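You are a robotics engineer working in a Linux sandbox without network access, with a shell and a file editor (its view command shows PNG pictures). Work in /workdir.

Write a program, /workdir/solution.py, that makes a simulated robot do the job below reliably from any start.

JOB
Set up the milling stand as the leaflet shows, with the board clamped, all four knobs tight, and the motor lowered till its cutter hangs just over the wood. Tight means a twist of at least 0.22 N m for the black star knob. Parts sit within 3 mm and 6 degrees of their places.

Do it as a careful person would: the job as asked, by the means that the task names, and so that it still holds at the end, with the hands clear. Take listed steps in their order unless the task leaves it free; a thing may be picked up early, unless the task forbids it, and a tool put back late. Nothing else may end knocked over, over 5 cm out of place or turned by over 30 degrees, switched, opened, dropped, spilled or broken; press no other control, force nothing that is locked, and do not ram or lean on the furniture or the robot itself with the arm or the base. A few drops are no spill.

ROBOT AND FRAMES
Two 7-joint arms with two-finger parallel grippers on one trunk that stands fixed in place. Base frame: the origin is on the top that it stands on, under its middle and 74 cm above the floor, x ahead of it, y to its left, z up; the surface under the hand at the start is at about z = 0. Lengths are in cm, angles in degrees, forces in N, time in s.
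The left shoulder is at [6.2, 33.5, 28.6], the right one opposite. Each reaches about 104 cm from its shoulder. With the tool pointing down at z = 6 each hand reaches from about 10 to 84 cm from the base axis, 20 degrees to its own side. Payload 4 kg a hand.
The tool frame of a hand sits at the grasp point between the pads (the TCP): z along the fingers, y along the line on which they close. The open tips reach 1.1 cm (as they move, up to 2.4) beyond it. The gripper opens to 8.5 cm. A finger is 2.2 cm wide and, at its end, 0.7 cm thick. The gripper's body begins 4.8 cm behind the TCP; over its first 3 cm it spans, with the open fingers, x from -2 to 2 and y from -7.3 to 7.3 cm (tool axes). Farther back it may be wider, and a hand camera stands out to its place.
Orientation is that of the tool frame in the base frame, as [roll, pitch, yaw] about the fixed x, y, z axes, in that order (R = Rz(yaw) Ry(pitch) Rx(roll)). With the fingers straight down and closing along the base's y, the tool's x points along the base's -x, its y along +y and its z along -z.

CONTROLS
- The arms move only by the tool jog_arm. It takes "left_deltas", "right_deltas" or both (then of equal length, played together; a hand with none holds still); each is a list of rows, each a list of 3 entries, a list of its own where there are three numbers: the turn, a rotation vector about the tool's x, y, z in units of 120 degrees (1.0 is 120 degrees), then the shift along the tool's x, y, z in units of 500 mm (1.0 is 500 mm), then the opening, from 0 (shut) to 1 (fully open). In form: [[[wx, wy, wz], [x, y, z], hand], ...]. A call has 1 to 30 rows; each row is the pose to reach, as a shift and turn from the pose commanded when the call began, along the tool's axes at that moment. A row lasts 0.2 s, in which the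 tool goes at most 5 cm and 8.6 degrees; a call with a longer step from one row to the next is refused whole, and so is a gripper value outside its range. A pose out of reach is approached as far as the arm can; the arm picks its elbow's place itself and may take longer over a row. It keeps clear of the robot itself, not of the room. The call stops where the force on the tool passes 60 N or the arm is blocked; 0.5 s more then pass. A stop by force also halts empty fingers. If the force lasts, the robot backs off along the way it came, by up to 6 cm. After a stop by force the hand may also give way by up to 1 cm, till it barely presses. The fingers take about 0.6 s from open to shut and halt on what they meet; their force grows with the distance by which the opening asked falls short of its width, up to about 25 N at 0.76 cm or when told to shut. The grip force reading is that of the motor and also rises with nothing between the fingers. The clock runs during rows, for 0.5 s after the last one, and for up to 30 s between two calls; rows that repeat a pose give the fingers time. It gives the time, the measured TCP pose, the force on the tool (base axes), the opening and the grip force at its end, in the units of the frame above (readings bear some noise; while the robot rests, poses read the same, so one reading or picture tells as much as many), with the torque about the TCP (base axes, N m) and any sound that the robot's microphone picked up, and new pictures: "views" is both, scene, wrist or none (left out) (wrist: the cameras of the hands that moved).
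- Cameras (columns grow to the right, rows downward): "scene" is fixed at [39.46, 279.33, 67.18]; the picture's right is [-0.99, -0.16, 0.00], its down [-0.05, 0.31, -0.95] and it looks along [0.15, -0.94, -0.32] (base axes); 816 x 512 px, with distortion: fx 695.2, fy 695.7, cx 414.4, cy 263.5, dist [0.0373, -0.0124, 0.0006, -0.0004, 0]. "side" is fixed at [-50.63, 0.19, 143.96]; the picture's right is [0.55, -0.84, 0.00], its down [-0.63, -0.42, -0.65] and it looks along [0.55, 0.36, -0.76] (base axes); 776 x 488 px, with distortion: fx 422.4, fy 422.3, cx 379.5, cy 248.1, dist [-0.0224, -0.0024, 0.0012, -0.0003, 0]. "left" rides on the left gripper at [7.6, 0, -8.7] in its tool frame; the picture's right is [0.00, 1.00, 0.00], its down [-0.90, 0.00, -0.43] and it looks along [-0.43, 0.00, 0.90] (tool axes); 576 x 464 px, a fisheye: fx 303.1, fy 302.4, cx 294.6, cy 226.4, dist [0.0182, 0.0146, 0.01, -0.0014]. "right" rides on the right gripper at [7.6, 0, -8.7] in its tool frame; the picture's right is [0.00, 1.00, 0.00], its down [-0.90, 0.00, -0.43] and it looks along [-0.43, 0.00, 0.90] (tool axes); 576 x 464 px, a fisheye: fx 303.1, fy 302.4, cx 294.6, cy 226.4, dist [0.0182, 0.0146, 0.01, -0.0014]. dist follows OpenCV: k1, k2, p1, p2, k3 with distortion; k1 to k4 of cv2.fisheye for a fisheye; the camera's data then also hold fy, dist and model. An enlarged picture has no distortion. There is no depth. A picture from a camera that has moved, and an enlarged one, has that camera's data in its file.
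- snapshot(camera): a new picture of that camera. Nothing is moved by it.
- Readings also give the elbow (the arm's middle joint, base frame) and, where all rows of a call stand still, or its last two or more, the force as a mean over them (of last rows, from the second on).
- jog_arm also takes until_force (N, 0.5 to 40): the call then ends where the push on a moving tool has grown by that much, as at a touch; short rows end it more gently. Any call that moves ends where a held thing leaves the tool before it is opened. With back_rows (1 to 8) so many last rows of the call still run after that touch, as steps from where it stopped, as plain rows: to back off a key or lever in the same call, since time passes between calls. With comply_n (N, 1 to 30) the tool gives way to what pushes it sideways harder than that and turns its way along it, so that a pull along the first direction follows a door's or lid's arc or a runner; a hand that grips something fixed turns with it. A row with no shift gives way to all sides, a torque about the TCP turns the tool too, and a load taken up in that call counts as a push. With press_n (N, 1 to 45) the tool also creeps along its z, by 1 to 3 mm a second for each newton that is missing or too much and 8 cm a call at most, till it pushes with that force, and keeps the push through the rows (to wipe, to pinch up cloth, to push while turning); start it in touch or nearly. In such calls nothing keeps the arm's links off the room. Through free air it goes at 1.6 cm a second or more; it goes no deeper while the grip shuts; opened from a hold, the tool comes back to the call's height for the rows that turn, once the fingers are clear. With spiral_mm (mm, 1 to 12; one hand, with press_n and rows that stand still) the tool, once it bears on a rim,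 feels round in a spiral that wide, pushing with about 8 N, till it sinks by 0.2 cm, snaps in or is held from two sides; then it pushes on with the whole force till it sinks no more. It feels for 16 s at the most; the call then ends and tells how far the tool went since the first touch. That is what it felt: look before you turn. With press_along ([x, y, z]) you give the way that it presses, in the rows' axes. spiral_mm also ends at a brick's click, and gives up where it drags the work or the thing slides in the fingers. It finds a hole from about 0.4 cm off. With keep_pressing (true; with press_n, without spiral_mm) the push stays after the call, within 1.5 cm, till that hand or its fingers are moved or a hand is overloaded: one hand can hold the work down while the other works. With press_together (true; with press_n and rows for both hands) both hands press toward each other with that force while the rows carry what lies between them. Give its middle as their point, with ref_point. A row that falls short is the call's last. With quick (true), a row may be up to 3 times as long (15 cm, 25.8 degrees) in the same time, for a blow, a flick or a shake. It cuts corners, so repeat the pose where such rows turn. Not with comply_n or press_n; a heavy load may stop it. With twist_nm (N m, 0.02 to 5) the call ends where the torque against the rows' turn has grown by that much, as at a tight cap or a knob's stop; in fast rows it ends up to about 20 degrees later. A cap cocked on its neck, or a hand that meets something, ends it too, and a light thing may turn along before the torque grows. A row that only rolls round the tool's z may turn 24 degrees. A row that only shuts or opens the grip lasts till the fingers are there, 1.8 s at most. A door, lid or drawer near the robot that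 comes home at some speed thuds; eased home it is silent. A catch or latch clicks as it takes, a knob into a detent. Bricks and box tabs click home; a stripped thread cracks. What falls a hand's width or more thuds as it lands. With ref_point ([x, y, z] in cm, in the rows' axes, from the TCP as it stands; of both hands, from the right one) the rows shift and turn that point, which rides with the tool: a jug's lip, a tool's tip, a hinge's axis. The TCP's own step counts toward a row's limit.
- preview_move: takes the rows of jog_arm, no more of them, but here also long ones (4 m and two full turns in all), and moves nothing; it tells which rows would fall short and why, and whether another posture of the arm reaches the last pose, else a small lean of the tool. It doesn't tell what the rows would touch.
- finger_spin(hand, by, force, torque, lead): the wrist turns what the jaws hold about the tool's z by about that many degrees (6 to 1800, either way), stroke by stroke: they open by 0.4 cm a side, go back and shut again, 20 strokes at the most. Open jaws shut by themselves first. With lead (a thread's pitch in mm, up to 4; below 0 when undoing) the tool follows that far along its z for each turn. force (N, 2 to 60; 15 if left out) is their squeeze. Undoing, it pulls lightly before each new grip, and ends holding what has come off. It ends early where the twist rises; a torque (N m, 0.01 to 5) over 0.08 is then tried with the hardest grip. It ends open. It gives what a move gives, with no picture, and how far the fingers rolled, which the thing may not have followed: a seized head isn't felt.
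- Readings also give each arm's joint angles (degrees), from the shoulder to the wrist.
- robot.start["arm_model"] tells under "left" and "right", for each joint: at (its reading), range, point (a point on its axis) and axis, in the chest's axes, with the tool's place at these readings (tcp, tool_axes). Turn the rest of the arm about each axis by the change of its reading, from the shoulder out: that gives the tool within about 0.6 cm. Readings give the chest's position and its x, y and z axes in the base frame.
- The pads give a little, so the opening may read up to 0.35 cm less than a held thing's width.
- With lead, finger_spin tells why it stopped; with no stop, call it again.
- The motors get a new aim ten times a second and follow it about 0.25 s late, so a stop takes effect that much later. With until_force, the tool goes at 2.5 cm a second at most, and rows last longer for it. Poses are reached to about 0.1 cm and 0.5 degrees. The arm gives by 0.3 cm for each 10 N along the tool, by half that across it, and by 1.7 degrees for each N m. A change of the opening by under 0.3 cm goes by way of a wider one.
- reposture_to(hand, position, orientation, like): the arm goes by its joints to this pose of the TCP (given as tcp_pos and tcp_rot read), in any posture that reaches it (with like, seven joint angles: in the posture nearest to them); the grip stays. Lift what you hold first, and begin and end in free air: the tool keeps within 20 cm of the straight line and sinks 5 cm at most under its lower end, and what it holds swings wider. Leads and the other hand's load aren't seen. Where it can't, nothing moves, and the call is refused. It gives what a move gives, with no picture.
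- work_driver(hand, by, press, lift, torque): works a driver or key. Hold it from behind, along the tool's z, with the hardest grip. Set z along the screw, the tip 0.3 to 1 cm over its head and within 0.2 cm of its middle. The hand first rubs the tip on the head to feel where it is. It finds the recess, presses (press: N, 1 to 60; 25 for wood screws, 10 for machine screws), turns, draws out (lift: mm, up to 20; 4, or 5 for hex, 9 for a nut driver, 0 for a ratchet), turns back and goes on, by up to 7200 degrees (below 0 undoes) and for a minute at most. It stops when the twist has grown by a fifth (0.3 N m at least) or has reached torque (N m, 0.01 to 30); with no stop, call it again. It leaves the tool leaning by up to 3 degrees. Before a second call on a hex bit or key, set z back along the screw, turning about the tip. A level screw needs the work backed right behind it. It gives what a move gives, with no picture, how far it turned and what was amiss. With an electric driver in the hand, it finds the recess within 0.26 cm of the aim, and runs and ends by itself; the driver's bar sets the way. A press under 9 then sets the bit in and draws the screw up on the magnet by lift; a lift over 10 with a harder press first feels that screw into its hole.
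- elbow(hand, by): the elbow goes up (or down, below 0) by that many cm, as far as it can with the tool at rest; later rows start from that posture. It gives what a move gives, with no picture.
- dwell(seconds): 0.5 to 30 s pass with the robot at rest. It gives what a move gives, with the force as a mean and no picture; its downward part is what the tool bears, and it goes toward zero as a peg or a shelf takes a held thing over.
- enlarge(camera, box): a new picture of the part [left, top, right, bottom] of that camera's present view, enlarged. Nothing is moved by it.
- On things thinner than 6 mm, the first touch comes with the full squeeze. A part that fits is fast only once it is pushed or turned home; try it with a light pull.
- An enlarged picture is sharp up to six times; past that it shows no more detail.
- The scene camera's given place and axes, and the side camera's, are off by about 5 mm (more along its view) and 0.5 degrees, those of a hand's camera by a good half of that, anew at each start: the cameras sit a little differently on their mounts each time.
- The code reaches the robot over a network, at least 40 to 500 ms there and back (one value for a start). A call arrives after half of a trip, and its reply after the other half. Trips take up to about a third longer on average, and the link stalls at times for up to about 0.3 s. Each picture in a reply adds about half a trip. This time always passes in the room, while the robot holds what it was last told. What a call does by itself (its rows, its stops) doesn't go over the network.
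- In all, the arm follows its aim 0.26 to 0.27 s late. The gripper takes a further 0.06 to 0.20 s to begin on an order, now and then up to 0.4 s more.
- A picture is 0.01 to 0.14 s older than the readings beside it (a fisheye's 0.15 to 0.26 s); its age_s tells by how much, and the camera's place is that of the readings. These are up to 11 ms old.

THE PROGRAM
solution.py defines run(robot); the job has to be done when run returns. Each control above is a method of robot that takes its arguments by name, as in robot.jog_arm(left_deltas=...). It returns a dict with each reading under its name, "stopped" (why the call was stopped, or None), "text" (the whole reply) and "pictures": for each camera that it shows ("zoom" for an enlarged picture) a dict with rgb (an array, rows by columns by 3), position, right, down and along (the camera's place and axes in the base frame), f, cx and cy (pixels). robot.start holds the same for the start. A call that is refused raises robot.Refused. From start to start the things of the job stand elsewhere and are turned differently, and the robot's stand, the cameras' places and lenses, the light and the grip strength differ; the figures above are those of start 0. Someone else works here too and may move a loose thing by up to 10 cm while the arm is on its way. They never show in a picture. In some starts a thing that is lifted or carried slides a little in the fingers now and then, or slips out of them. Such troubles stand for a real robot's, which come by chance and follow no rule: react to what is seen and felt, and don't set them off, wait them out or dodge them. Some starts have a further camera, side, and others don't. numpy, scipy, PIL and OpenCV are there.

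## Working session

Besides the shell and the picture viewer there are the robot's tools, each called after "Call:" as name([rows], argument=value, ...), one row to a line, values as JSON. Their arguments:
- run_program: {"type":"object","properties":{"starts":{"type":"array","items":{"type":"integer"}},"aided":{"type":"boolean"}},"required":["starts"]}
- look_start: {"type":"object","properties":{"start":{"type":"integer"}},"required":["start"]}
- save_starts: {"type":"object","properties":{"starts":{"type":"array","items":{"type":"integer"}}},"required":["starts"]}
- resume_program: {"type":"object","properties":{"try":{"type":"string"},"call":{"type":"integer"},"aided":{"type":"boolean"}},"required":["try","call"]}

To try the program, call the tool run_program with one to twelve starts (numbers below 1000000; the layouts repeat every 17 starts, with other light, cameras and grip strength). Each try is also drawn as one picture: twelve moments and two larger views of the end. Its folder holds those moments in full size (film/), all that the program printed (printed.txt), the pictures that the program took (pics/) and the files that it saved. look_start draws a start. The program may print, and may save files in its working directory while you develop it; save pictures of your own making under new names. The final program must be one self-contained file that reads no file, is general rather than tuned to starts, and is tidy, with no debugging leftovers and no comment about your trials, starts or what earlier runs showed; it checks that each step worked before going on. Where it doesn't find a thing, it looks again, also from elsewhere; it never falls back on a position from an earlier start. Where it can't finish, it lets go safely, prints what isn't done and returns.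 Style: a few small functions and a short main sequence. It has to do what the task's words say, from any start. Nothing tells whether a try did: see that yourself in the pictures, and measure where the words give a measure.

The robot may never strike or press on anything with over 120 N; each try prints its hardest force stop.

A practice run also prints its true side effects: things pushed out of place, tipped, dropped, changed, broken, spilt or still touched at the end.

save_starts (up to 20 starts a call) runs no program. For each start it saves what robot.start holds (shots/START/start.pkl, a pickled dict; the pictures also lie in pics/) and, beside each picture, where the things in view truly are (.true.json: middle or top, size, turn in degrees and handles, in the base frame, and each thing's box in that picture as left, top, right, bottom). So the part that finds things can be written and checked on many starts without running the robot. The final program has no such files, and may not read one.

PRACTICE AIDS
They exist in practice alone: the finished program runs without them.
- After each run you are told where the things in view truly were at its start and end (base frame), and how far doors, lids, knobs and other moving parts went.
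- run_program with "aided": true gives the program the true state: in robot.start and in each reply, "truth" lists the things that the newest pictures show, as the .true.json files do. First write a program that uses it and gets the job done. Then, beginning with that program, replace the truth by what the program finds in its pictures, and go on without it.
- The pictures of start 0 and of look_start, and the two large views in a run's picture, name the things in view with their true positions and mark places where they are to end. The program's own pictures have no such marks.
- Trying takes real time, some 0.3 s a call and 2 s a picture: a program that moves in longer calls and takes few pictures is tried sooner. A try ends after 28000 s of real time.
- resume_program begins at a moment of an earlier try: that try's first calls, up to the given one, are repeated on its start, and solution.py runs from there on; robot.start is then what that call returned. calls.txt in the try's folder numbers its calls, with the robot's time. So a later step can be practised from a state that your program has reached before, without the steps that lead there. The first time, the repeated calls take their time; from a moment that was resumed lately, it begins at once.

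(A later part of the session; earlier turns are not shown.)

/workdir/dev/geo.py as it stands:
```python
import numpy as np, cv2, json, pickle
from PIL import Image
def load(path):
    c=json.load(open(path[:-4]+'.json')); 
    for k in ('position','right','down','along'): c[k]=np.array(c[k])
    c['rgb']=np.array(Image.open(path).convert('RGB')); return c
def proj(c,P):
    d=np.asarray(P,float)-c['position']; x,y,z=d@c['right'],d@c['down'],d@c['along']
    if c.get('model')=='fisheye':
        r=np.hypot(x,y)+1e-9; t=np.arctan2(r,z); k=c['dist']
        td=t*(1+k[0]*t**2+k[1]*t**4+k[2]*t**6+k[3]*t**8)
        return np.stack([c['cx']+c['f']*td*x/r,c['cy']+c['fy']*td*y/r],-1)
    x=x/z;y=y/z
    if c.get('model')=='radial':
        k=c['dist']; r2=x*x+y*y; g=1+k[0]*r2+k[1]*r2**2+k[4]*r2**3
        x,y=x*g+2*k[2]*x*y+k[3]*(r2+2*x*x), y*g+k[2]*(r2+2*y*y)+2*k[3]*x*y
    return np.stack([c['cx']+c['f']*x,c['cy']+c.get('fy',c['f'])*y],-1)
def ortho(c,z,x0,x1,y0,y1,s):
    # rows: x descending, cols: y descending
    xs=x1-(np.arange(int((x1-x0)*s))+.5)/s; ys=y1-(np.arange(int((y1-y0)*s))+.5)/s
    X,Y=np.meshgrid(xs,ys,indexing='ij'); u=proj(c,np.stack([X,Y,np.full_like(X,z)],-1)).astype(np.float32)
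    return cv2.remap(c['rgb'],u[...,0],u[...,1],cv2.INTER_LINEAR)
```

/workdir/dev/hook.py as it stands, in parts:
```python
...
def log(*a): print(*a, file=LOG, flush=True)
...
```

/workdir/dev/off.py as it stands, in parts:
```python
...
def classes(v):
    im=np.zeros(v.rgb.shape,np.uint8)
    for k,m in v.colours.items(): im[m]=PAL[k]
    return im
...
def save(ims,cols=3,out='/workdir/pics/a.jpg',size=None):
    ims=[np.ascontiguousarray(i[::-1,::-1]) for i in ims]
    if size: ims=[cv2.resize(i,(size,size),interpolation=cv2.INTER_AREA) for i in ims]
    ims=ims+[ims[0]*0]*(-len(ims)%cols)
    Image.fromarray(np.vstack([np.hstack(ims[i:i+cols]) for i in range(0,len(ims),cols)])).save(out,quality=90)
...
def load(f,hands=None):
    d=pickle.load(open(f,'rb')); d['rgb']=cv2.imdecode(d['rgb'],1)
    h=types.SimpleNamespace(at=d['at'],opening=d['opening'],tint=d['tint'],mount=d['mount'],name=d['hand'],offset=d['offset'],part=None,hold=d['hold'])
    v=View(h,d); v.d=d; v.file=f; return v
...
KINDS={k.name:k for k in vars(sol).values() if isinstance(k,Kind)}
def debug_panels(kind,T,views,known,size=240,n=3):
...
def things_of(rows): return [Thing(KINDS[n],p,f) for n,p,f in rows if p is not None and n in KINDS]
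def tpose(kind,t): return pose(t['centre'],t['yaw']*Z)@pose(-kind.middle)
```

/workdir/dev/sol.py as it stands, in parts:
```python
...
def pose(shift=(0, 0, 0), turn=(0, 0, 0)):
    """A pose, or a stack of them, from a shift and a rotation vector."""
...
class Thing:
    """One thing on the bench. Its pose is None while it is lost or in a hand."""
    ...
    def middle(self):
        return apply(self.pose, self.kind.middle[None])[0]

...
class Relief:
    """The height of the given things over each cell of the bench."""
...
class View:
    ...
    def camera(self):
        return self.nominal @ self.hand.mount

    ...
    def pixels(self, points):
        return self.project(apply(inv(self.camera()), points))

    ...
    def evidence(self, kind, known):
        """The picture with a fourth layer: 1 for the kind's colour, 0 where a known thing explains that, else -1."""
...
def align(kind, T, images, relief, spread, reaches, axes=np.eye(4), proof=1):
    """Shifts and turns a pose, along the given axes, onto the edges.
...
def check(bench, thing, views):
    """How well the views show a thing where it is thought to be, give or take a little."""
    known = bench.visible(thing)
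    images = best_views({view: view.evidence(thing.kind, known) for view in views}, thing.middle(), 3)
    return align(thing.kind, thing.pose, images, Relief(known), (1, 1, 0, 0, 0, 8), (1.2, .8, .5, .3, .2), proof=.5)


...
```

```bash
cd /workdir/dev; cat > lg.sh <<'E'
#!/bin/bash
# lg.sh run pattern before after : excerpt around the first match
f=../runs/$1/log.txt; n=$(grep -n -m${5:-1} "$2" $f | tail -1 | cut -d: -f1)
sed -n "$((n-$3)),$((n+$4))p" $f | grep -v "^# check.*moved \[0. 0.\]" | sed -e "s/ M \[[^]]*\]//" -e 's/the force on the tool changed.*/force/' -e 's/ ([0-9.]*s)$//' -e "s/{'until_force': \([0-9]*\)}/uf\1/" -e "s/'press_along': \[[^]]*\]//" | uniq | cut -c1-${W:-200}
E
chmod +x lg.sh; ./lg.sh 014_start13 "fingers missed" 12 45 | grep -v "check.*\(False\|0.9. True\)"; echo; ./lg.sh 014_start18 "no hand" 42 0 | grep -v "check.*\(False\|0.9. True\)"
```

```text
186 view left f 237.7
==== strap clamp -> [30.7, 32.2, 5.8] hd 90.3 lean 0.0
# plan strap clamp left cost 4.0 tilt 0 at [44.5 64.3  2.7] grip [ 1.2  0.  -1.5] w 2.6 to seat
187 437s l rep  [44.47, 64.32, 12.68] [179.7, -0.2, -29.5] F [0.2, 1.1, 0.0] w 8.49 [-39, 35, 0, 91, 0, 53, 69]
188 438s l jog  [44.53, 64.33, 10.63] [179.7, -0.1, -29.5] F [-0.1, 0.3, -0.9] w 8.49 [-39, 37, 0, 92, 0, 50, 69]
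189 view left f 237.7
# check strap clamp 0.87 True [43.29, 65.02, 0.0] hd -29.7 lean 0.0 moved [-0.16  0.13] err [-0.24, 0.12, 0.0] true yaw -30.0 tilt 0
190 441s l jog  [44.37, 64.48, 10.65] [179.8, -0.2, -29.6] F [0.3, -0.7, 0.5] w 3.99 [-39, 37, 0, 92, 0, 50, 69]
191 444s l jog uf8 [44.31, 64.46, 6.66] [179.7, -0.1, -29.6] F [-0.4, -1.6, 0.3] w 3.99 [-39, 41, 0, 94, 0, 44, 69]
192 446s l jog uf6 [44.31, 64.5, 2.67] [179.7, -0.1, -29.6] F [0.0, -0.3, -1.1] w 3.99 [-39, 45, 0, 95, 0, 39, 69]
193 448s l jog  [44.31, 64.5, 2.69] [179.7, -0.1, -29.6] F [-0.6, -0.2, -0.6] w 0.01 [-39, 45, 0, 95, 0, 39, 69]
!! MISHAP the fingers missed the strap clamp
194 450s l jog  [44.31, 64.5, 2.69] [179.7, -0.1, -29.6] F [0.1, 0.4, 0.5] w 1.21 [-39, 45, 0, 95, 0, 39, 69]
195 452s l jog  [44.38, 64.47, 10.74] [179.9, -0.2, -29.6] F [0.7, -0.6, -0.2] w 1.21 [-39, 37, 0, 92, 0, 49, 69]
196 454s l jog  [44.39, 64.46, 10.65] [179.8, -0.1, -29.6] F [-0.3, -0.4, -0.6] w 8.52 [-39, 37, 0, 92, 0, 50, 69]
# plan strap clamp left cost 4.4 tilt 0 at [44.3 64.4  2.7] grip [1.2 0.  2.7] w 2.6 to seat
197 464s l rep  [44.35, 64.4, 10.68] [179.8, 0.1, 150.0] F [-0.5, 0.0, 0.9] w 8.52 [-37, 37, 2, 93, -2, 49, -108]
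198 view left f 237.7
!! MISHAP something is not where it was
199 468s l rep  [44.72, 61.55, 22.01] [-179.8, 0.2, 100.0] F [-0.8, -0.1, 0.7] w 8.52 [-35, 27, 1, 86, 0, 66, -62]
200 view left f 237.7
201 476s l rep  [41.36, 65.57, 21.96] [-179.8, 0.1, -20.0] F [0.0, -0.3, -0.1] w 8.52 [-43, 27, -1, 87, 0, 65, 62]
202 view left f 237.7
# check rack 0.82 True [46.04, 50.04, 0.0] hd 98.9 lean 0.0 moved [0.02 0.04] 
# search strap clamp 0.87 [52.39, 61.64, 0.13] hd -30.3 lean 46.5 err [-0.08, -0.04, -0.03] true yaw -31.0 tilt 0
!! MISHAP no hand can take the strap clamp
!! MISHAP the strap clamp cannot be put in
203 511s l rep  [14.06, 63.22, 36.98] [179.9, -0.1, 74.9] F [-0.4, 0.4, 0.7] w 8.52 [-67, 0, 7, 95, 0, 84, 0]

198 462s l jog  [38.85, 72.27, 10.67] [179.8, 0.1, 5.5] F [1.1, 0.2, 0.2] w 4.07 [-50, 39, 0, 89, 0, 51, 44]
199 465s l jog uf8 [38.87, 72.31, 6.6] [179.8, 0.1, 5.5] F [0.4, -0.4, -0.1] w 4.07 [-50, 43, 0, 90, 0, 46, 44]
200 467s l jog uf6 [38.86, 72.32, 2.57] [179.8, 0.1, 5.5] F [0.8, -0.1, -0.5] w 4.07 [-50, 47, 0, 92, 0, 41, 44]
201 469s l jog  [38.87, 72.33, 2.61] [179.8, 0.1, 5.5] F [0.2, 0.0, 0.4] w 2.61 [-50, 47, 0, 92, 0, 41, 44]
202 view left f 237.7
# in_hand strap clamp seen-hold [ 0.01 -0.01 -0.12] rot(tool) [ 0.2 -0.1  0.2] | hold err [-0.06, 0.01, 0.04] true yaw 6.0 tilt 0 hd 5.5
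203 471s l jog uf25 [38.84, 72.38, 4.97] [179.8, 0.1, 5.5] F [0.9, -0.2, -1.7] w 2.61 [-50, 44, 0, 91, 0, 44, 44]
204 473s l jog  [38.92, 72.18, 21.94] [179.8, 0.1, 5.5] F [0.3, 0.9, -1.6] w 2.61 [-50, 31, 0, 79, 0, 68, 44]
205 478s l rep  [30.42, 6.67, 22.0] [179.9, -0.2, -90.2] F [-0.5, -0.6, -1.0] w 2.61 [45, 12, -1, 109, 0, 57, 43]
206 480s l jog  [30.36, 6.6, 12.63] [179.9, -0.1, -90.2] F [0.1, -0.4, -2.5] w 2.61 [45, 21, -2, 118, 0, 40, 42]
207 view left f 237.7
# in_hand strap clamp seen-hold [ 0.05  0.01 -0.11] rot(tool) [-0.1 -0.2  0.2] | hold err [0.06, 0.02, -0.04] true yaw -90.0 tilt 0 hd -90.2
208 483s l jog uf8 [30.51, 6.67, 8.4] [179.9, -0.2, -90.2] F [0.0, 0.1, -2.1] w 2.61 [45, 27, -2, 120, 1, 32, 41] stopped in row 2 (left hand): force
209 485s l jog  [30.51, 6.67, 8.4] [179.9, -0.2, -90.2] F [-0.4, 0.8, -0.2] w 3.85 [45, 27, -2, 120, 1, 32, 41]
210 486s l jog  [30.44, 6.73, 16.47] [179.9, -0.2, -90.2] F [-0.8, -0.2, 0.3] w 3.85 [44, 17, -3, 114, 1, 47, 42]
211 488s l jog  [30.46, 6.7, 16.47] [179.9, -0.2, -90.2] F [-1.3, 0.4, 0.5] w 8.53 [44, 17, -3, 114, 1, 47, 42]
212 view left f 237.7
==== strap clamp -> [29.76, 31.68, 5.8] hd 90.0 lean 0.0
# plan strap clamp left cost 3.9 tilt 0 at [52.2 61.7  2.7] grip [ 1.2  0.  -1.5] w 2.6 to seat
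213 491s l jog  [30.41, 6.75, 28.75] [180.0, -0.2, -90.2] F [0.0, -0.9, 0.0] w 8.53 [42, 8, -4, 101, 0, 70, 42]
214 495s l rep  [52.26, 61.76, 28.67] [179.8, 0.0, -11.3] F [-0.3, -0.4, 0.4] w 8.53 [-31, 33, 0, 63, 0, 82, 43]
215 497s l jog  [52.2, 61.73, 10.6] [179.8, 0.0, -11.4] F [-0.2, -0.1, 0.5] w 8.53 [-31, 42, 0, 81, 0, 55, 43]
216 view left f 237.7
# check strap clamp 0.41 True [50.92, 62.05, 0.0] hd -12.6 lean 0.0 moved [-0.13  0.09] err [-0.2, 0.04, 0.0] true yaw -12.0 tilt 0
!! MISHAP something is not where it was
217 504s l rep  [51.49, 58.85, 21.97] [179.9, 0.1, 79.9] F [0.0, 0.1, -0.4] w 8.53 [-28, 32, 1, 77, -1, 69, -49]
218 view left f 237.7
219 510s l rep  [49.24, 62.74, 22.0] [-179.9, 0.1, -20.1] F [0.1, 0.4, 0.1] w 8.53 [-34, 33, 0, 77, 0, 69, 54]
220 view left f 237.7
# check rack 0.87 True [51.57, 49.8, 0.0] hd 88.5 lean 0.0 moved [0.05 0.16] 
# search strap clamp 0.89 [51.25, 62.47, 1.25] hd -12.5 lean 125.7 err [0.05, -0.03, 0.42] true yaw -12.0 tilt 0
!! MISHAP no hand can take the strap clamp
```

```bash
cd /workdir/dev; export OMP_NUM_THREADS=1 OPENBLAS_NUM_THREADS=1; cat > dbg.py <<'E'
from off import *
# dbg.py run/view kind x y [...]: panels of the nearest believed thing (or truth), after check
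rows=[]
for a in sys.argv[1:]:
    f,kn,x,y=a.split(','); kind=[k for n,k in KINDS.items() if kn in n][0]
    v=load(f'/workdir/runs/{f}.pkl'); th=things_of(v.d['things']); at=(float(x),float(y))
    c=[t for t in th if t.kind is kind and norm(t.middle()[:2]-at)<3]
    if c: p=c[0]
    else: p=Thing(kind,tpose(kind,min([t for t in v.d['truth'] if t['name'].endswith(kind.name)],key=lambda t:norm(np.array(t['centre'][:2])-at))))
    known=[t for t in th if t is not p and t.kind.colours]
    m=align(kind,p.pose,{v:v.evidence(kind,known)},Relief(known),(1,1,0,0,0,8),(1.2,.8,.5,.3,.2),proof=.5); print(a,round(m.score,2),m.shown,m.pose[:3,3].round(2),p.pose[:3,3].round(2))
    rows.append(debug_panels(kind,m.pose,[v],known,size=300,n=1))
rows+=[rows[0]*0]*(len(rows)%2)
Image.fromarray(np.vstack([np.hstack(rows[i:i+2]) for i in range(0,len(rows),2)])).save('/workdir/pics/a.jpg',quality=90)
E
python3 dbg.py 014_start18/v216,strap,52,62 014_start18/v218,strap,52,62 014_start13/v200,strap,53,61 014_start13/v202,strap,53,61
```

```text
014_start18/v216,strap,52,62 0.41 True [50.92 62.05  0.  ] [51.05 61.96  0.  ]
014_start18/v218,strap,52,62 1.0 True [51.16 61.87  0.  ] [51.12 62.01  0.  ]
014_start13/v200,strap,53,61 1.0 True [52.13 61.28  0.  ] [52.24 61.32  0.  ]
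014_start13/v202,strap,53,61 1.0 True [52.16 61.31  0.  ] [52.24 61.32  0.  ]
```

View /workdir/pics/a.jpg

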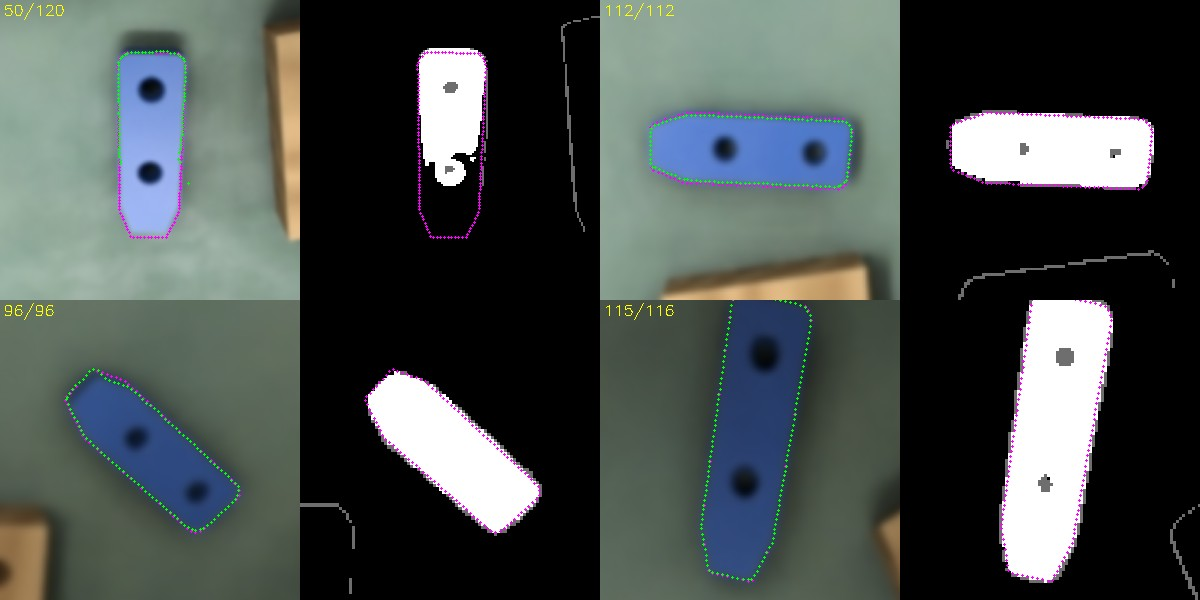

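```bash
cd /workdir/dev; F='check.*\(False\|0.[6-9]. True\|1.[0-9]. True\)'; ./lg.sh 014_start15 "slipped" 4 130 | grep -v "$F" | grep -v "no hand\|view\| jog  " | cut -c1-190; echo; ./lg.sh 014_start21 "slipped" 2 40 | grep -v "$F" | grep -v "no hand\|view\| jog  "; echo;  ./lg.sh 014_start28 "slipped" 2 40 | grep -v "$F" | grep -v "no hand\|view\| jog  "; echo; grep "search\|calib" ../runs/014_start23/log.txt | head -30 | cut -c1-150
```

```text
# in_hand star knob seen-hold [ 0.05  0.01 -0.14] rot(tool) [ 0.6 -1.   0.5] | hold  hd -59.0
244 684s l jog uf25 [29.07, -26.04, 3.96] [-180.0, 0.0, -59.0] F [0.9, 0.7, -1.3] w 3.48 [68, 58, -1, 60, 1, 60, -10]
!! MISHAP the star knob slipped out of the fingers
249 694s l rep  [26.21, -25.01, 22.04] [180.0, 0.0, -20.2] F [-0.2, -0.1, -0.4] w 8.5 [71, 46, 1, 52, -1, 81, -49]
251 700s l rep  [30.53, -23.46, 22.01] [-179.8, 0.1, -119.8] F [-0.3, 1.0, 0.2] w 8.5 [65, 46, -2, 52, 2, 81, 52]
# search star knob 0.81 [23.24, -25.72, -0.6] hd 21.0 lean 20.5 
# plan star knob left cost 6.0 tilt 6 at [ 23.1 -26.5   2.7] grip [0.4 0.  3.4] w 3.45 to [55.06, 42.46, 0.0] hd 180.0 lean 0.0
253 705s l rep  [23.01, -26.47, 10.62] [-178.8, 5.6, -97.5] F [0.2, -0.6, 0.6] w 8.5 [75, 55, 0, 54, 3, 74, 20]
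256 710s l jog uf8 [22.94, -26.7, 6.68] [-178.8, 5.5, -96.2] F [-0.6, 0.5, -1.4] w 4.87 [75, 58, 0, 55, 3, 70, 19]
257 712s l jog uf6 [22.78, -26.72, 2.71] [-178.8, 5.5, -96.3] F [0.2, -0.4, -0.4] w 4.87 [75, 61, 0, 57, 3, 66, 18]
# in_hand star knob seen-hold [ 0.12 -0.   -0.02] rot(tool) [-0.5  0.2 -1.2] | hold  hd 84.1
260 715s l jog uf25 [22.87, -26.76, 3.15] [-178.8, 5.5, -96.2] F [0.4, -0.3, -0.7] w 3.51 [75, 61, 0, 56, 3, 66, 19]
262 722s l rep  [54.63, 42.51, 29.05] [-180.0, -14.9, 0.0] F [-0.5, -0.4, 0.2] w 3.51 [-12, 16, 1, 92, -4, 57, 15]
# in_hand star knob seen-hold [-0.15  0.03 -0.25] rot(tool) [-0.4  5.3  0.8] | hold  hd 179.9
265 727s l jog uf5 [54.7, 42.32, 3.4] [-180.0, -14.9, -0.1] F [0.2, 0.3, -1.1] w 3.51 [-14, 39, -2, 111, -7, 13, 20] stopped in row 1 (left hand): force
# plan star knob left cost 2.8 tilt 0 at [55.1 42.5  3.4] grip [0.  0.  3.4] w 3.45 to seat
269 736s l rep  [55.06, 42.44, 11.35] [180.0, -0.1, 60.0] F [0.0, -0.5, 0.5] w 8.54 [-10, 37, 0, 91, 0, 51, -48]
# check star knob 0.27 True [56.06, 42.61, 0.0] hd 178.4 lean 0.0 moved [1.01 0.14] 
!! MISHAP something is not where it was
271 738s l rep  [53.55, 39.8, 22.0] [180.0, -0.2, 60.0] F [-0.5, 0.2, 0.1] w 8.54 [-7, 27, 1, 87, 0, 65, -51]
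273 744s l rep  [52.77, 44.39, 21.96] [-179.8, 0.1, -39.9] F [-0.1, 0.7, 0.1] w 8.54 [-14, 27, -1, 86, 0, 65, 53]
# search star knob 0.83 [55.82, 42.35, -0.97] hd -2.5 lean 4.9 
# plan star knob left cost 3.1 tilt 5 at [56.1 42.4  2.8] grip [0.  0.  3.8] w 3.45 to seat
275 749s l rep  [56.16, 42.41, 10.87] [179.3, 4.9, -2.6] F [0.0, -0.3, 0.2] w 8.54 [-10, 41, 0, 83, 0, 59, 12]
278 753s l jog uf8 [56.07, 42.49, 6.91] [179.3, 4.9, -2.1] F [0.4, 0.0, -0.1] w 4.91 [-10, 45, 0, 85, 0, 54, 12]
279 755s l jog uf6 [56.05, 42.5, 2.96] [179.3, 4.9, -2.1] F [-0.3, 0.8, 0.4] w 4.91 [-10, 48, 0, 86, 0, 49, 12]
# in_hand star knob seen-hold [-0.14  0.02 -0.32] rot(tool) [ 0.4  5.8 -1.4] | hold  hd -2.1
282 758s l jog uf25 [56.12, 42.56, 3.4] [179.3, 4.9, -2.1] F [0.4, 0.6, -0.2] w 3.48 [-10, 48, 0, 86, 0, 49, 12]
284 763s l rep  [30.46, 12.29, 14.04] [180.0, 0.3, -0.2] F [0.2, -0.3, -0.8] w 3.48 [37, 16, -2, 123, 0, 40, -40]
# in_hand star knob seen-hold [-0.09  0.03 -0.13] rot(tool) [-0.2  3.6 -0.4] | hold  hd -0.2
286 765s l jog uf5 [30.48, 12.19, 11.27] [179.9, 0.3, -0.1] F [-0.5, -0.6, 0.5] w 3.48 [38, 20, -2, 125, 0, 34, -40] stopped in row 1 (left hand): force
287 831s l fin {'by': 1800, 'lead': 1.25, 'torque': 0.35, 'force': 20} [30.17, 12.25, 11.2] [-179.7, 0.9, 89.7] F [-0.1, 0.5, -0.5] w 5.15 [-10, 46, -77, 124, 55, 57, 170] fingers rolled: 99
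288 833s l fin {'by': 1800, 'lead': 1.25, 'torque': 0.35, 'force': 20} [30.17, 12.25, 11.2] [-179.7, 0.9, 89.7] F [0.3, -0.5, 0.8] w 0.0 [-10, 46, -77, 124, 55, 57, 170] fingers rolled: 0.0 
289 835s l fin {'by': 1800, 'lead': 1.25, 'torque': 0.35, 'force': 20} [30.17, 12.25, 11.2] [-179.7, 0.9, 89.7] F [-0.3, -1.0, -0.5] w 0.0 [-10, 46, -77, 124, 55, 57, 170] fingers rolled: 0.
290 837s l fin {'by': 1800, 'lead': 1.25, 'torque': 0.35, 'force': 20} [30.17, 12.25, 11.2] [-179.7, 0.9, 89.7] F [0.2, 0.2, 0.2] w 0.0 [-10, 46, -77, 124, 55, 57, 170] fingers rolled: 0.0 s
291 840s l fin {'by': 1800, 'lead': 1.25, 'torque': 0.35, 'force': 20} [30.17, 12.25, 11.2] [-179.7, 0.9, 89.7] F [-0.1, 0.3, -0.7] w 0.0 [-10, 46, -77, 124, 55, 57, 170] fingers rolled: 0.0
292 842s l fin {'by': 1800, 'lead': 1.25, 'torque': 0.35, 'force': 20} [30.17, 12.25, 11.2] [-179.7, 0.9, 89.7] F [-0.1, -0.5, 0.3] w 0.0 [-10, 46, -77, 124, 55, 57, 170] fingers rolled: 0.0
# check star knob -0.02 True [31.62, 11.69, 7.75] hd 2.4 lean 0.0 moved [ 0.99 -0.58] 
!! MISHAP the star knob does not sit right
297 859s l rep  [27.84, 11.24, 21.99] [-179.9, 0.0, 20.1] F [0.4, -0.5, -0.9] w 8.53 [43, 6, -1, 117, 0, 56, -65]
299 867s l rep  [31.19, 15.21, 21.95] [-179.8, 0.0, -100.0] F [0.2, -0.5, -0.8] w 8.53 [30, 6, -5, 117, 0, 56, 64]
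# search star knob 0.76 [9.28, 25.81, 2.45] hd 55.7 lean 180.0 
!! MISHAP the star knob cannot be put in
301 903s l rep  [14.12, 63.23, 37.0] [-179.9, 0.0, 75.1] F [-1.1, -0.6, -0.2] w 8.53 [-49, 0, 25, 95, 0, 85, 0]

65 176s l rep  [26.92, -15.07, 19.68] [-179.8, 0.0, -59.8] F [-1.3, -0.6, -0.8] w 0.0 [65, 34, -1, 79, 0, 66, -7] heard: thud
!! MISHAP the stop peg slipped out of the fingers
69 184s l rep  [24.13, -14.06, 21.96] [179.9, 0.2, -20.2] F [0.3, 0.4, -0.1] w 8.48 [68, 30, 0, 81, 0, 67, -48]
71 191s l rep  [28.45, -12.48, 21.97] [-179.9, 0.1, -119.8] F [-0.2, -0.3, 0.6] w 8.48 [61, 30, -2, 81, 1, 67, 54]
# search stop peg 0.93 [29.59, -13.82, 2.9] hd 139.0 lean 90.0 err [0.11, 0.07, -0.0] true yaw 137.0 tilt 90

203 418s l rep  [34.0, 51.32, 7.91] [-179.9, 0.1, 32.5] F [0.2, -0.1, 0.7] w 0.01 [-31, 25, 2, 125, -1, 28, 2] stopped (left hand): the held thing left the tool; the commanded pose is now the measured
!! MISHAP the strap clamp slipped out of the fingers
207 426s l rep  [33.47, 48.43, 22.01] [179.9, -0.2, 79.8] F [0.7, -0.8, -0.5] w 8.54 [-28, 7, 1, 116, 0, 56, -50]
209 433s l rep  [31.17, 52.33, 21.97] [179.9, -0.1, -19.8] F [-0.2, -0.7, 0.6] w 8.54 [-41, 7, -4, 115, 0, 56, 56]
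# search strap clamp 0.87 [32.45, 51.56, 1.37] hd 31.5 lean 131.6 err [-0.12, 0.03, 0.53] true yaw 32.0 tilt 0
!! MISHAP the strap clamp cannot be put in
211 466s l rep  [14.11, 63.21, 36.98] [179.9, -0.2, 75.3] F [0.4, -0.4, 0.1] w 8.54 [-57, 0, 18, 95, 0, 84, 0]

# search base plate 0.81 [30.6, -19.93, 0.0] hd 0.4 lean 0.0  (1.3s)
# calibrate right [30.58, -19.95, 0.0] hd 0.1 lean 0.0 mount [ 0.25 -0.09 -0.58] [ 0.13 -0.26 -0.18] (54.3s)
# calibrate left [30.47, -19.93, 0.0] hd 0.2 lean 0.0 mount [-0.05  0.06  0.19] [ 0.18 -0.06  0.05] (45.1s)
# search leaflet 0.76 [47.88, -20.96, 0.0] hd -0.2 lean 0.0  (4.1s)
# search packing board 0.92 [33.42, 12.92, 0.0] hd 87.5 lean 0.0 err [-0.08, 0.02, 0.0] true yaw -93.0 tilt 0 (5.5s)
# search hardwood board 1.17 [13.36, 8.51, 0.0] hd -114.3 lean 0.0 err [-0.04, 0.01, 0.0] true yaw -115.0 tilt 0 (5.3s)
# search rack 0.88 [46.26, 11.09, 0.0] hd 84.2 lean 0.0  (4.9s)
# search motor block 0.25 [45.52, -51.1, 0.0] hd 8.4 lean 0.0  (2.6s)
# search motor bridge 0.86 [39.09, -57.71, -0.0] hd 89.9 lean 0.0 err [0.09, -0.01, -0.0] true yaw -90.0 tilt 0 (3.7s)
# search milling motor 0.22 [49.31, -50.45, 0.0] hd 23.0 lean 0.0  (5.5s)
# search strap clamp 0.99 [46.84, 31.76, -0.0] hd -27.2 lean 0.0 err [-0.07, 0.11, 0.0] true yaw -28.0 tilt 0 (5.6s)
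# search depth sleeve 0.99 [31.97, -70.36, -0.0] hd -1.0 lean 0.0 err [0.07, 0.04, 0.0] true yaw -76.0 tilt 0 (2.9s)
# search strap clamp 0.97 [56.2, 12.04, 0.0] hd -21.8 lean 0.0 err [0.03, 0.07, 0.0] true yaw -22.0 tilt 0 (5.4s)
# search depth sleeve 0.98 [27.17, -60.88, -0.0] hd -2.6 lean 0.0 err [0.07, 0.02, 0.0] true yaw -125.0 tilt 0 (3.4s)
# search stop peg 0.92 [48.54, 10.87, 2.4] hd 18.7 lean 0.0 err [0.04, 0.07, -0.05] true yaw -96.0 tilt 0 (4.3s)
# search star knob 0.92 [25.52, -50.39, 0.0] hd -28.7 lean 0.0  (3.9s)
# search stop peg 0.94 [43.49, 6.74, 2.4] hd 3.5 lean 0.0 err [-0.01, 0.04, -0.05] true yaw -96.0 tilt 0 (2.7s)
# search star knob 0.87 [19.54, -42.93, 0.0] hd 34.0 lean 0.0 err [0.04, 0.07, 0.03] true yaw 93.0 tilt 0 (5.7s)
# search stop peg 1.00 [48.07, 6.28, 2.4] hd 27.2 lean 0.0 err [-0.03, 0.08, -0.05] true yaw -96.0 tilt 0 (3.7s)
# search star knob 0.82 [28.76, -43.95, 0.0] hd -28.1 lean 0.0  (4.0s)
# search stop peg 0.93 [43.97, 11.38, 2.4] hd -2.0 lean 0.0 err [-0.03, 0.08, -0.05] true yaw -96.0 tilt 0 (2.5s)
# search star knob 0.92 [16.5, -52.3, 0.0] hd 45.1 lean 0.0 err [0.0, -0.0, 0.03] true yaw 105.0 tilt 0 (4.8s)
# search heel post 0.84 [44.44, 15.89, 2.4] hd -1.3 lean 0.0 err [0.04, 0.09, -0.0] true yaw -96.0 tilt 0 (5.3s)
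# search heel post 0.78 [49.02, 15.41, 2.4] hd 25.2 lean 0.0 err [0.02, 0.01, -0.0] true yaw -96.0 tilt 0 (7.3s)
# search motor block 0.26 [45.37, -51.09, 0.0] hd 7.5 lean 0.0  (1.4s)
# search milling motor 0.43 [50.08, -37.3, 1.25] hd -5.6 lean 0.0  (1.7s)
# search motor block 0.26 [45.37, -51.09, 0.0] hd 7.5 lean 0.0  (0.8s)
# search milling motor 0.41 [50.06, -37.17, 1.26] hd 16.9 lean 0.0  (1.8s)
# search motor block 0.26 [45.37, -51.09, 0.0] hd 7.5 lean 0.0  (1.1s)
# search milling motor 0.38 [50.08, -37.24, 1.26] hd 19.5 lean 0.0  (1.6s)
```

```bash
cd /workdir/dev; export OMP_NUM_THREADS=1 OPENBLAS_NUM_THREADS=1; cat > crop.py <<'E'
from off import *
# crop.py run/view,x,y,z,r ... : rgb + classes round a point
ims=[];cl=[]
for a in sys.argv[1:]:
    f,*p=a.split(','); x,y,z,r=map(float,p); v=load(f'/workdir/runs/{f}.pkl'); P=np.array([x,y,z])
    u=v.pixels(P[None])[0]; size=260; k=size/2/(r*v.focal/norm(v.camera()[:3,3]-P)); M=np.array([[k,0,size/2-k*u[0]],[0,k,size/2-k*u[1]]])
    ims.append(cv2.warpAffine(v.rgb,M,(size,size),flags=cv2.INTER_CUBIC).clip(0,255).astype(np.uint8)); cl.append(cv2.warpAffine(classes(v),M,(size,size),flags=0))
save(ims+cl,len(ims))
E
python3 crop.py 014_start15/v250,23.2,-25.7,1,5 014_start15/v252,23.2,-25.7,1,5 014_start15/v254,23.2,-25.7,1,5 014_start15/v270,55.8,42.4,1,5 014_start15/v272,55.8,42.4,1,5 014_start15/v274,55.8,42.4,1,5; cp ../pics/a.jpg ../pics/b.jpg; ls ../runs/014_start23/v0[01]*; python3 crop.py 014_start23/v0{05,07,09,11,13,15},49,-50.6,5,14
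```

```text
../runs/014_start23/v001.pkl
../runs/014_start23/v002.pkl
../runs/014_start23/v005.pkl
../runs/014_start23/v007.pkl
../runs/014_start23/v009.pkl
../runs/014_start23/v013.pkl
../runs/014_start23/v015.pkl
../runs/014_start23/v017.pklTraceback (most recent call last):
  File "/workdir/dev/crop.py", line 5, in <module>
    f,*p=a.split(','); x,y,z,r=map(float,p); v=load(f'/workdir/runs/{f}.pkl'); P=np.array([x,y,z])
                                               ~~~~^^^^^^^^^^^^^^^^^^^^^^^^^^
  File "/workdir/dev/off.py", line 42, in load
    d=pickle.load(open(f,'rb')); d['rgb']=cv2.imdecode(d['rgb'],1)
                  ~~~~^^^^^^^^
FileNotFoundError: [Errno 2] No such file or directory: '/workdir/runs/014_start23/v011.pkl'
```

View /workdir/pics/b.jpg

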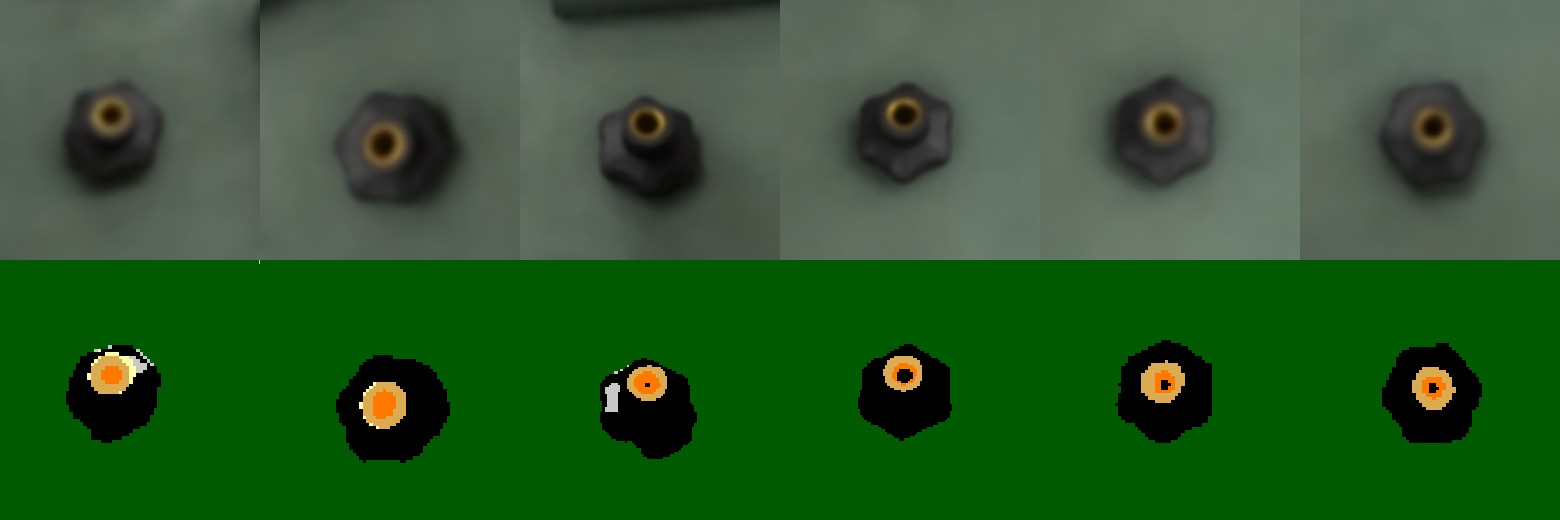

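View /workdir/pics/a.jpg

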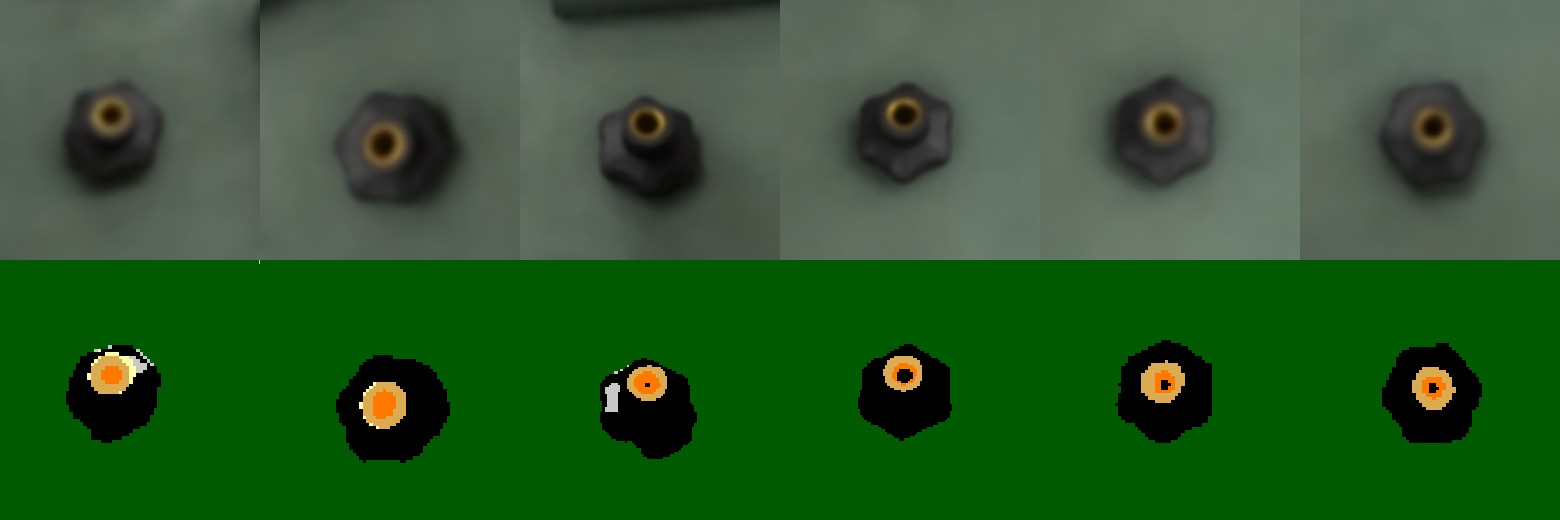

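```bash
cd /workdir/dev; export OMP_NUM_THREADS=1 OPENBLAS_NUM_THREADS=1; python3 crop.py 014_start23/v0{02,05,09,13,15,17},49,-50.6,5,14; ./lg.sh 014_start23 "search motor block" 44 0 | grep -v "^#" | cut -c1-120 | head -24
```

```text
sed: invalid option -- '3'
Usage: sed [OPTION]... {script-only-if-no-other-script} [input-file]...

  -n, --quiet, --silent
                 suppress automatic printing of pattern space
      --debug
                 annotate program execution
  -e script, --expression=script
                 add the script to the commands to be executed
  -f script-file, --file=script-file
                 add the contents of script-file to the commands to be executed
  --follow-symlinks
                 follow symlinks when processing in place
  -i[SUFFIX], --in-place[=SUFFIX]
                 edit files in place (makes backup if SUFFIX supplied)
  -l N, --line-length=N
                 specify the desired line-wrap length for the 'l' command
  --posix
                 disable all GNU extensions.
  -E, -r, --regexp-extended
                 use extended regular expressions in the script
                 (for portability use POSIX -E).
  -s, --separate
                 consider files as separate rather than as a single,
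                 continuous long stream.
      --sandbox
                 operate in sandbox mode (disable e/r/w commands).
  -u, --unbuffered
                 load minimal amounts of data from the input files and flush
                 the output buffers more often
  -z, --null-data
                 separate lines by NUL characters
      --help     display this help and exit
      --version  output version information and exit

If no -e, --expression, -f, or --file option is given, then the first
non-option argument is taken as the sed script to interpret.  All
remaining arguments are names of input files; if no input files are
specified, then the standard input is read.

GNU sed home page: <https://www.gnu.org/software/sed/>.
General help using GNU software: <https://www.gnu.org/gethelp/>.
```

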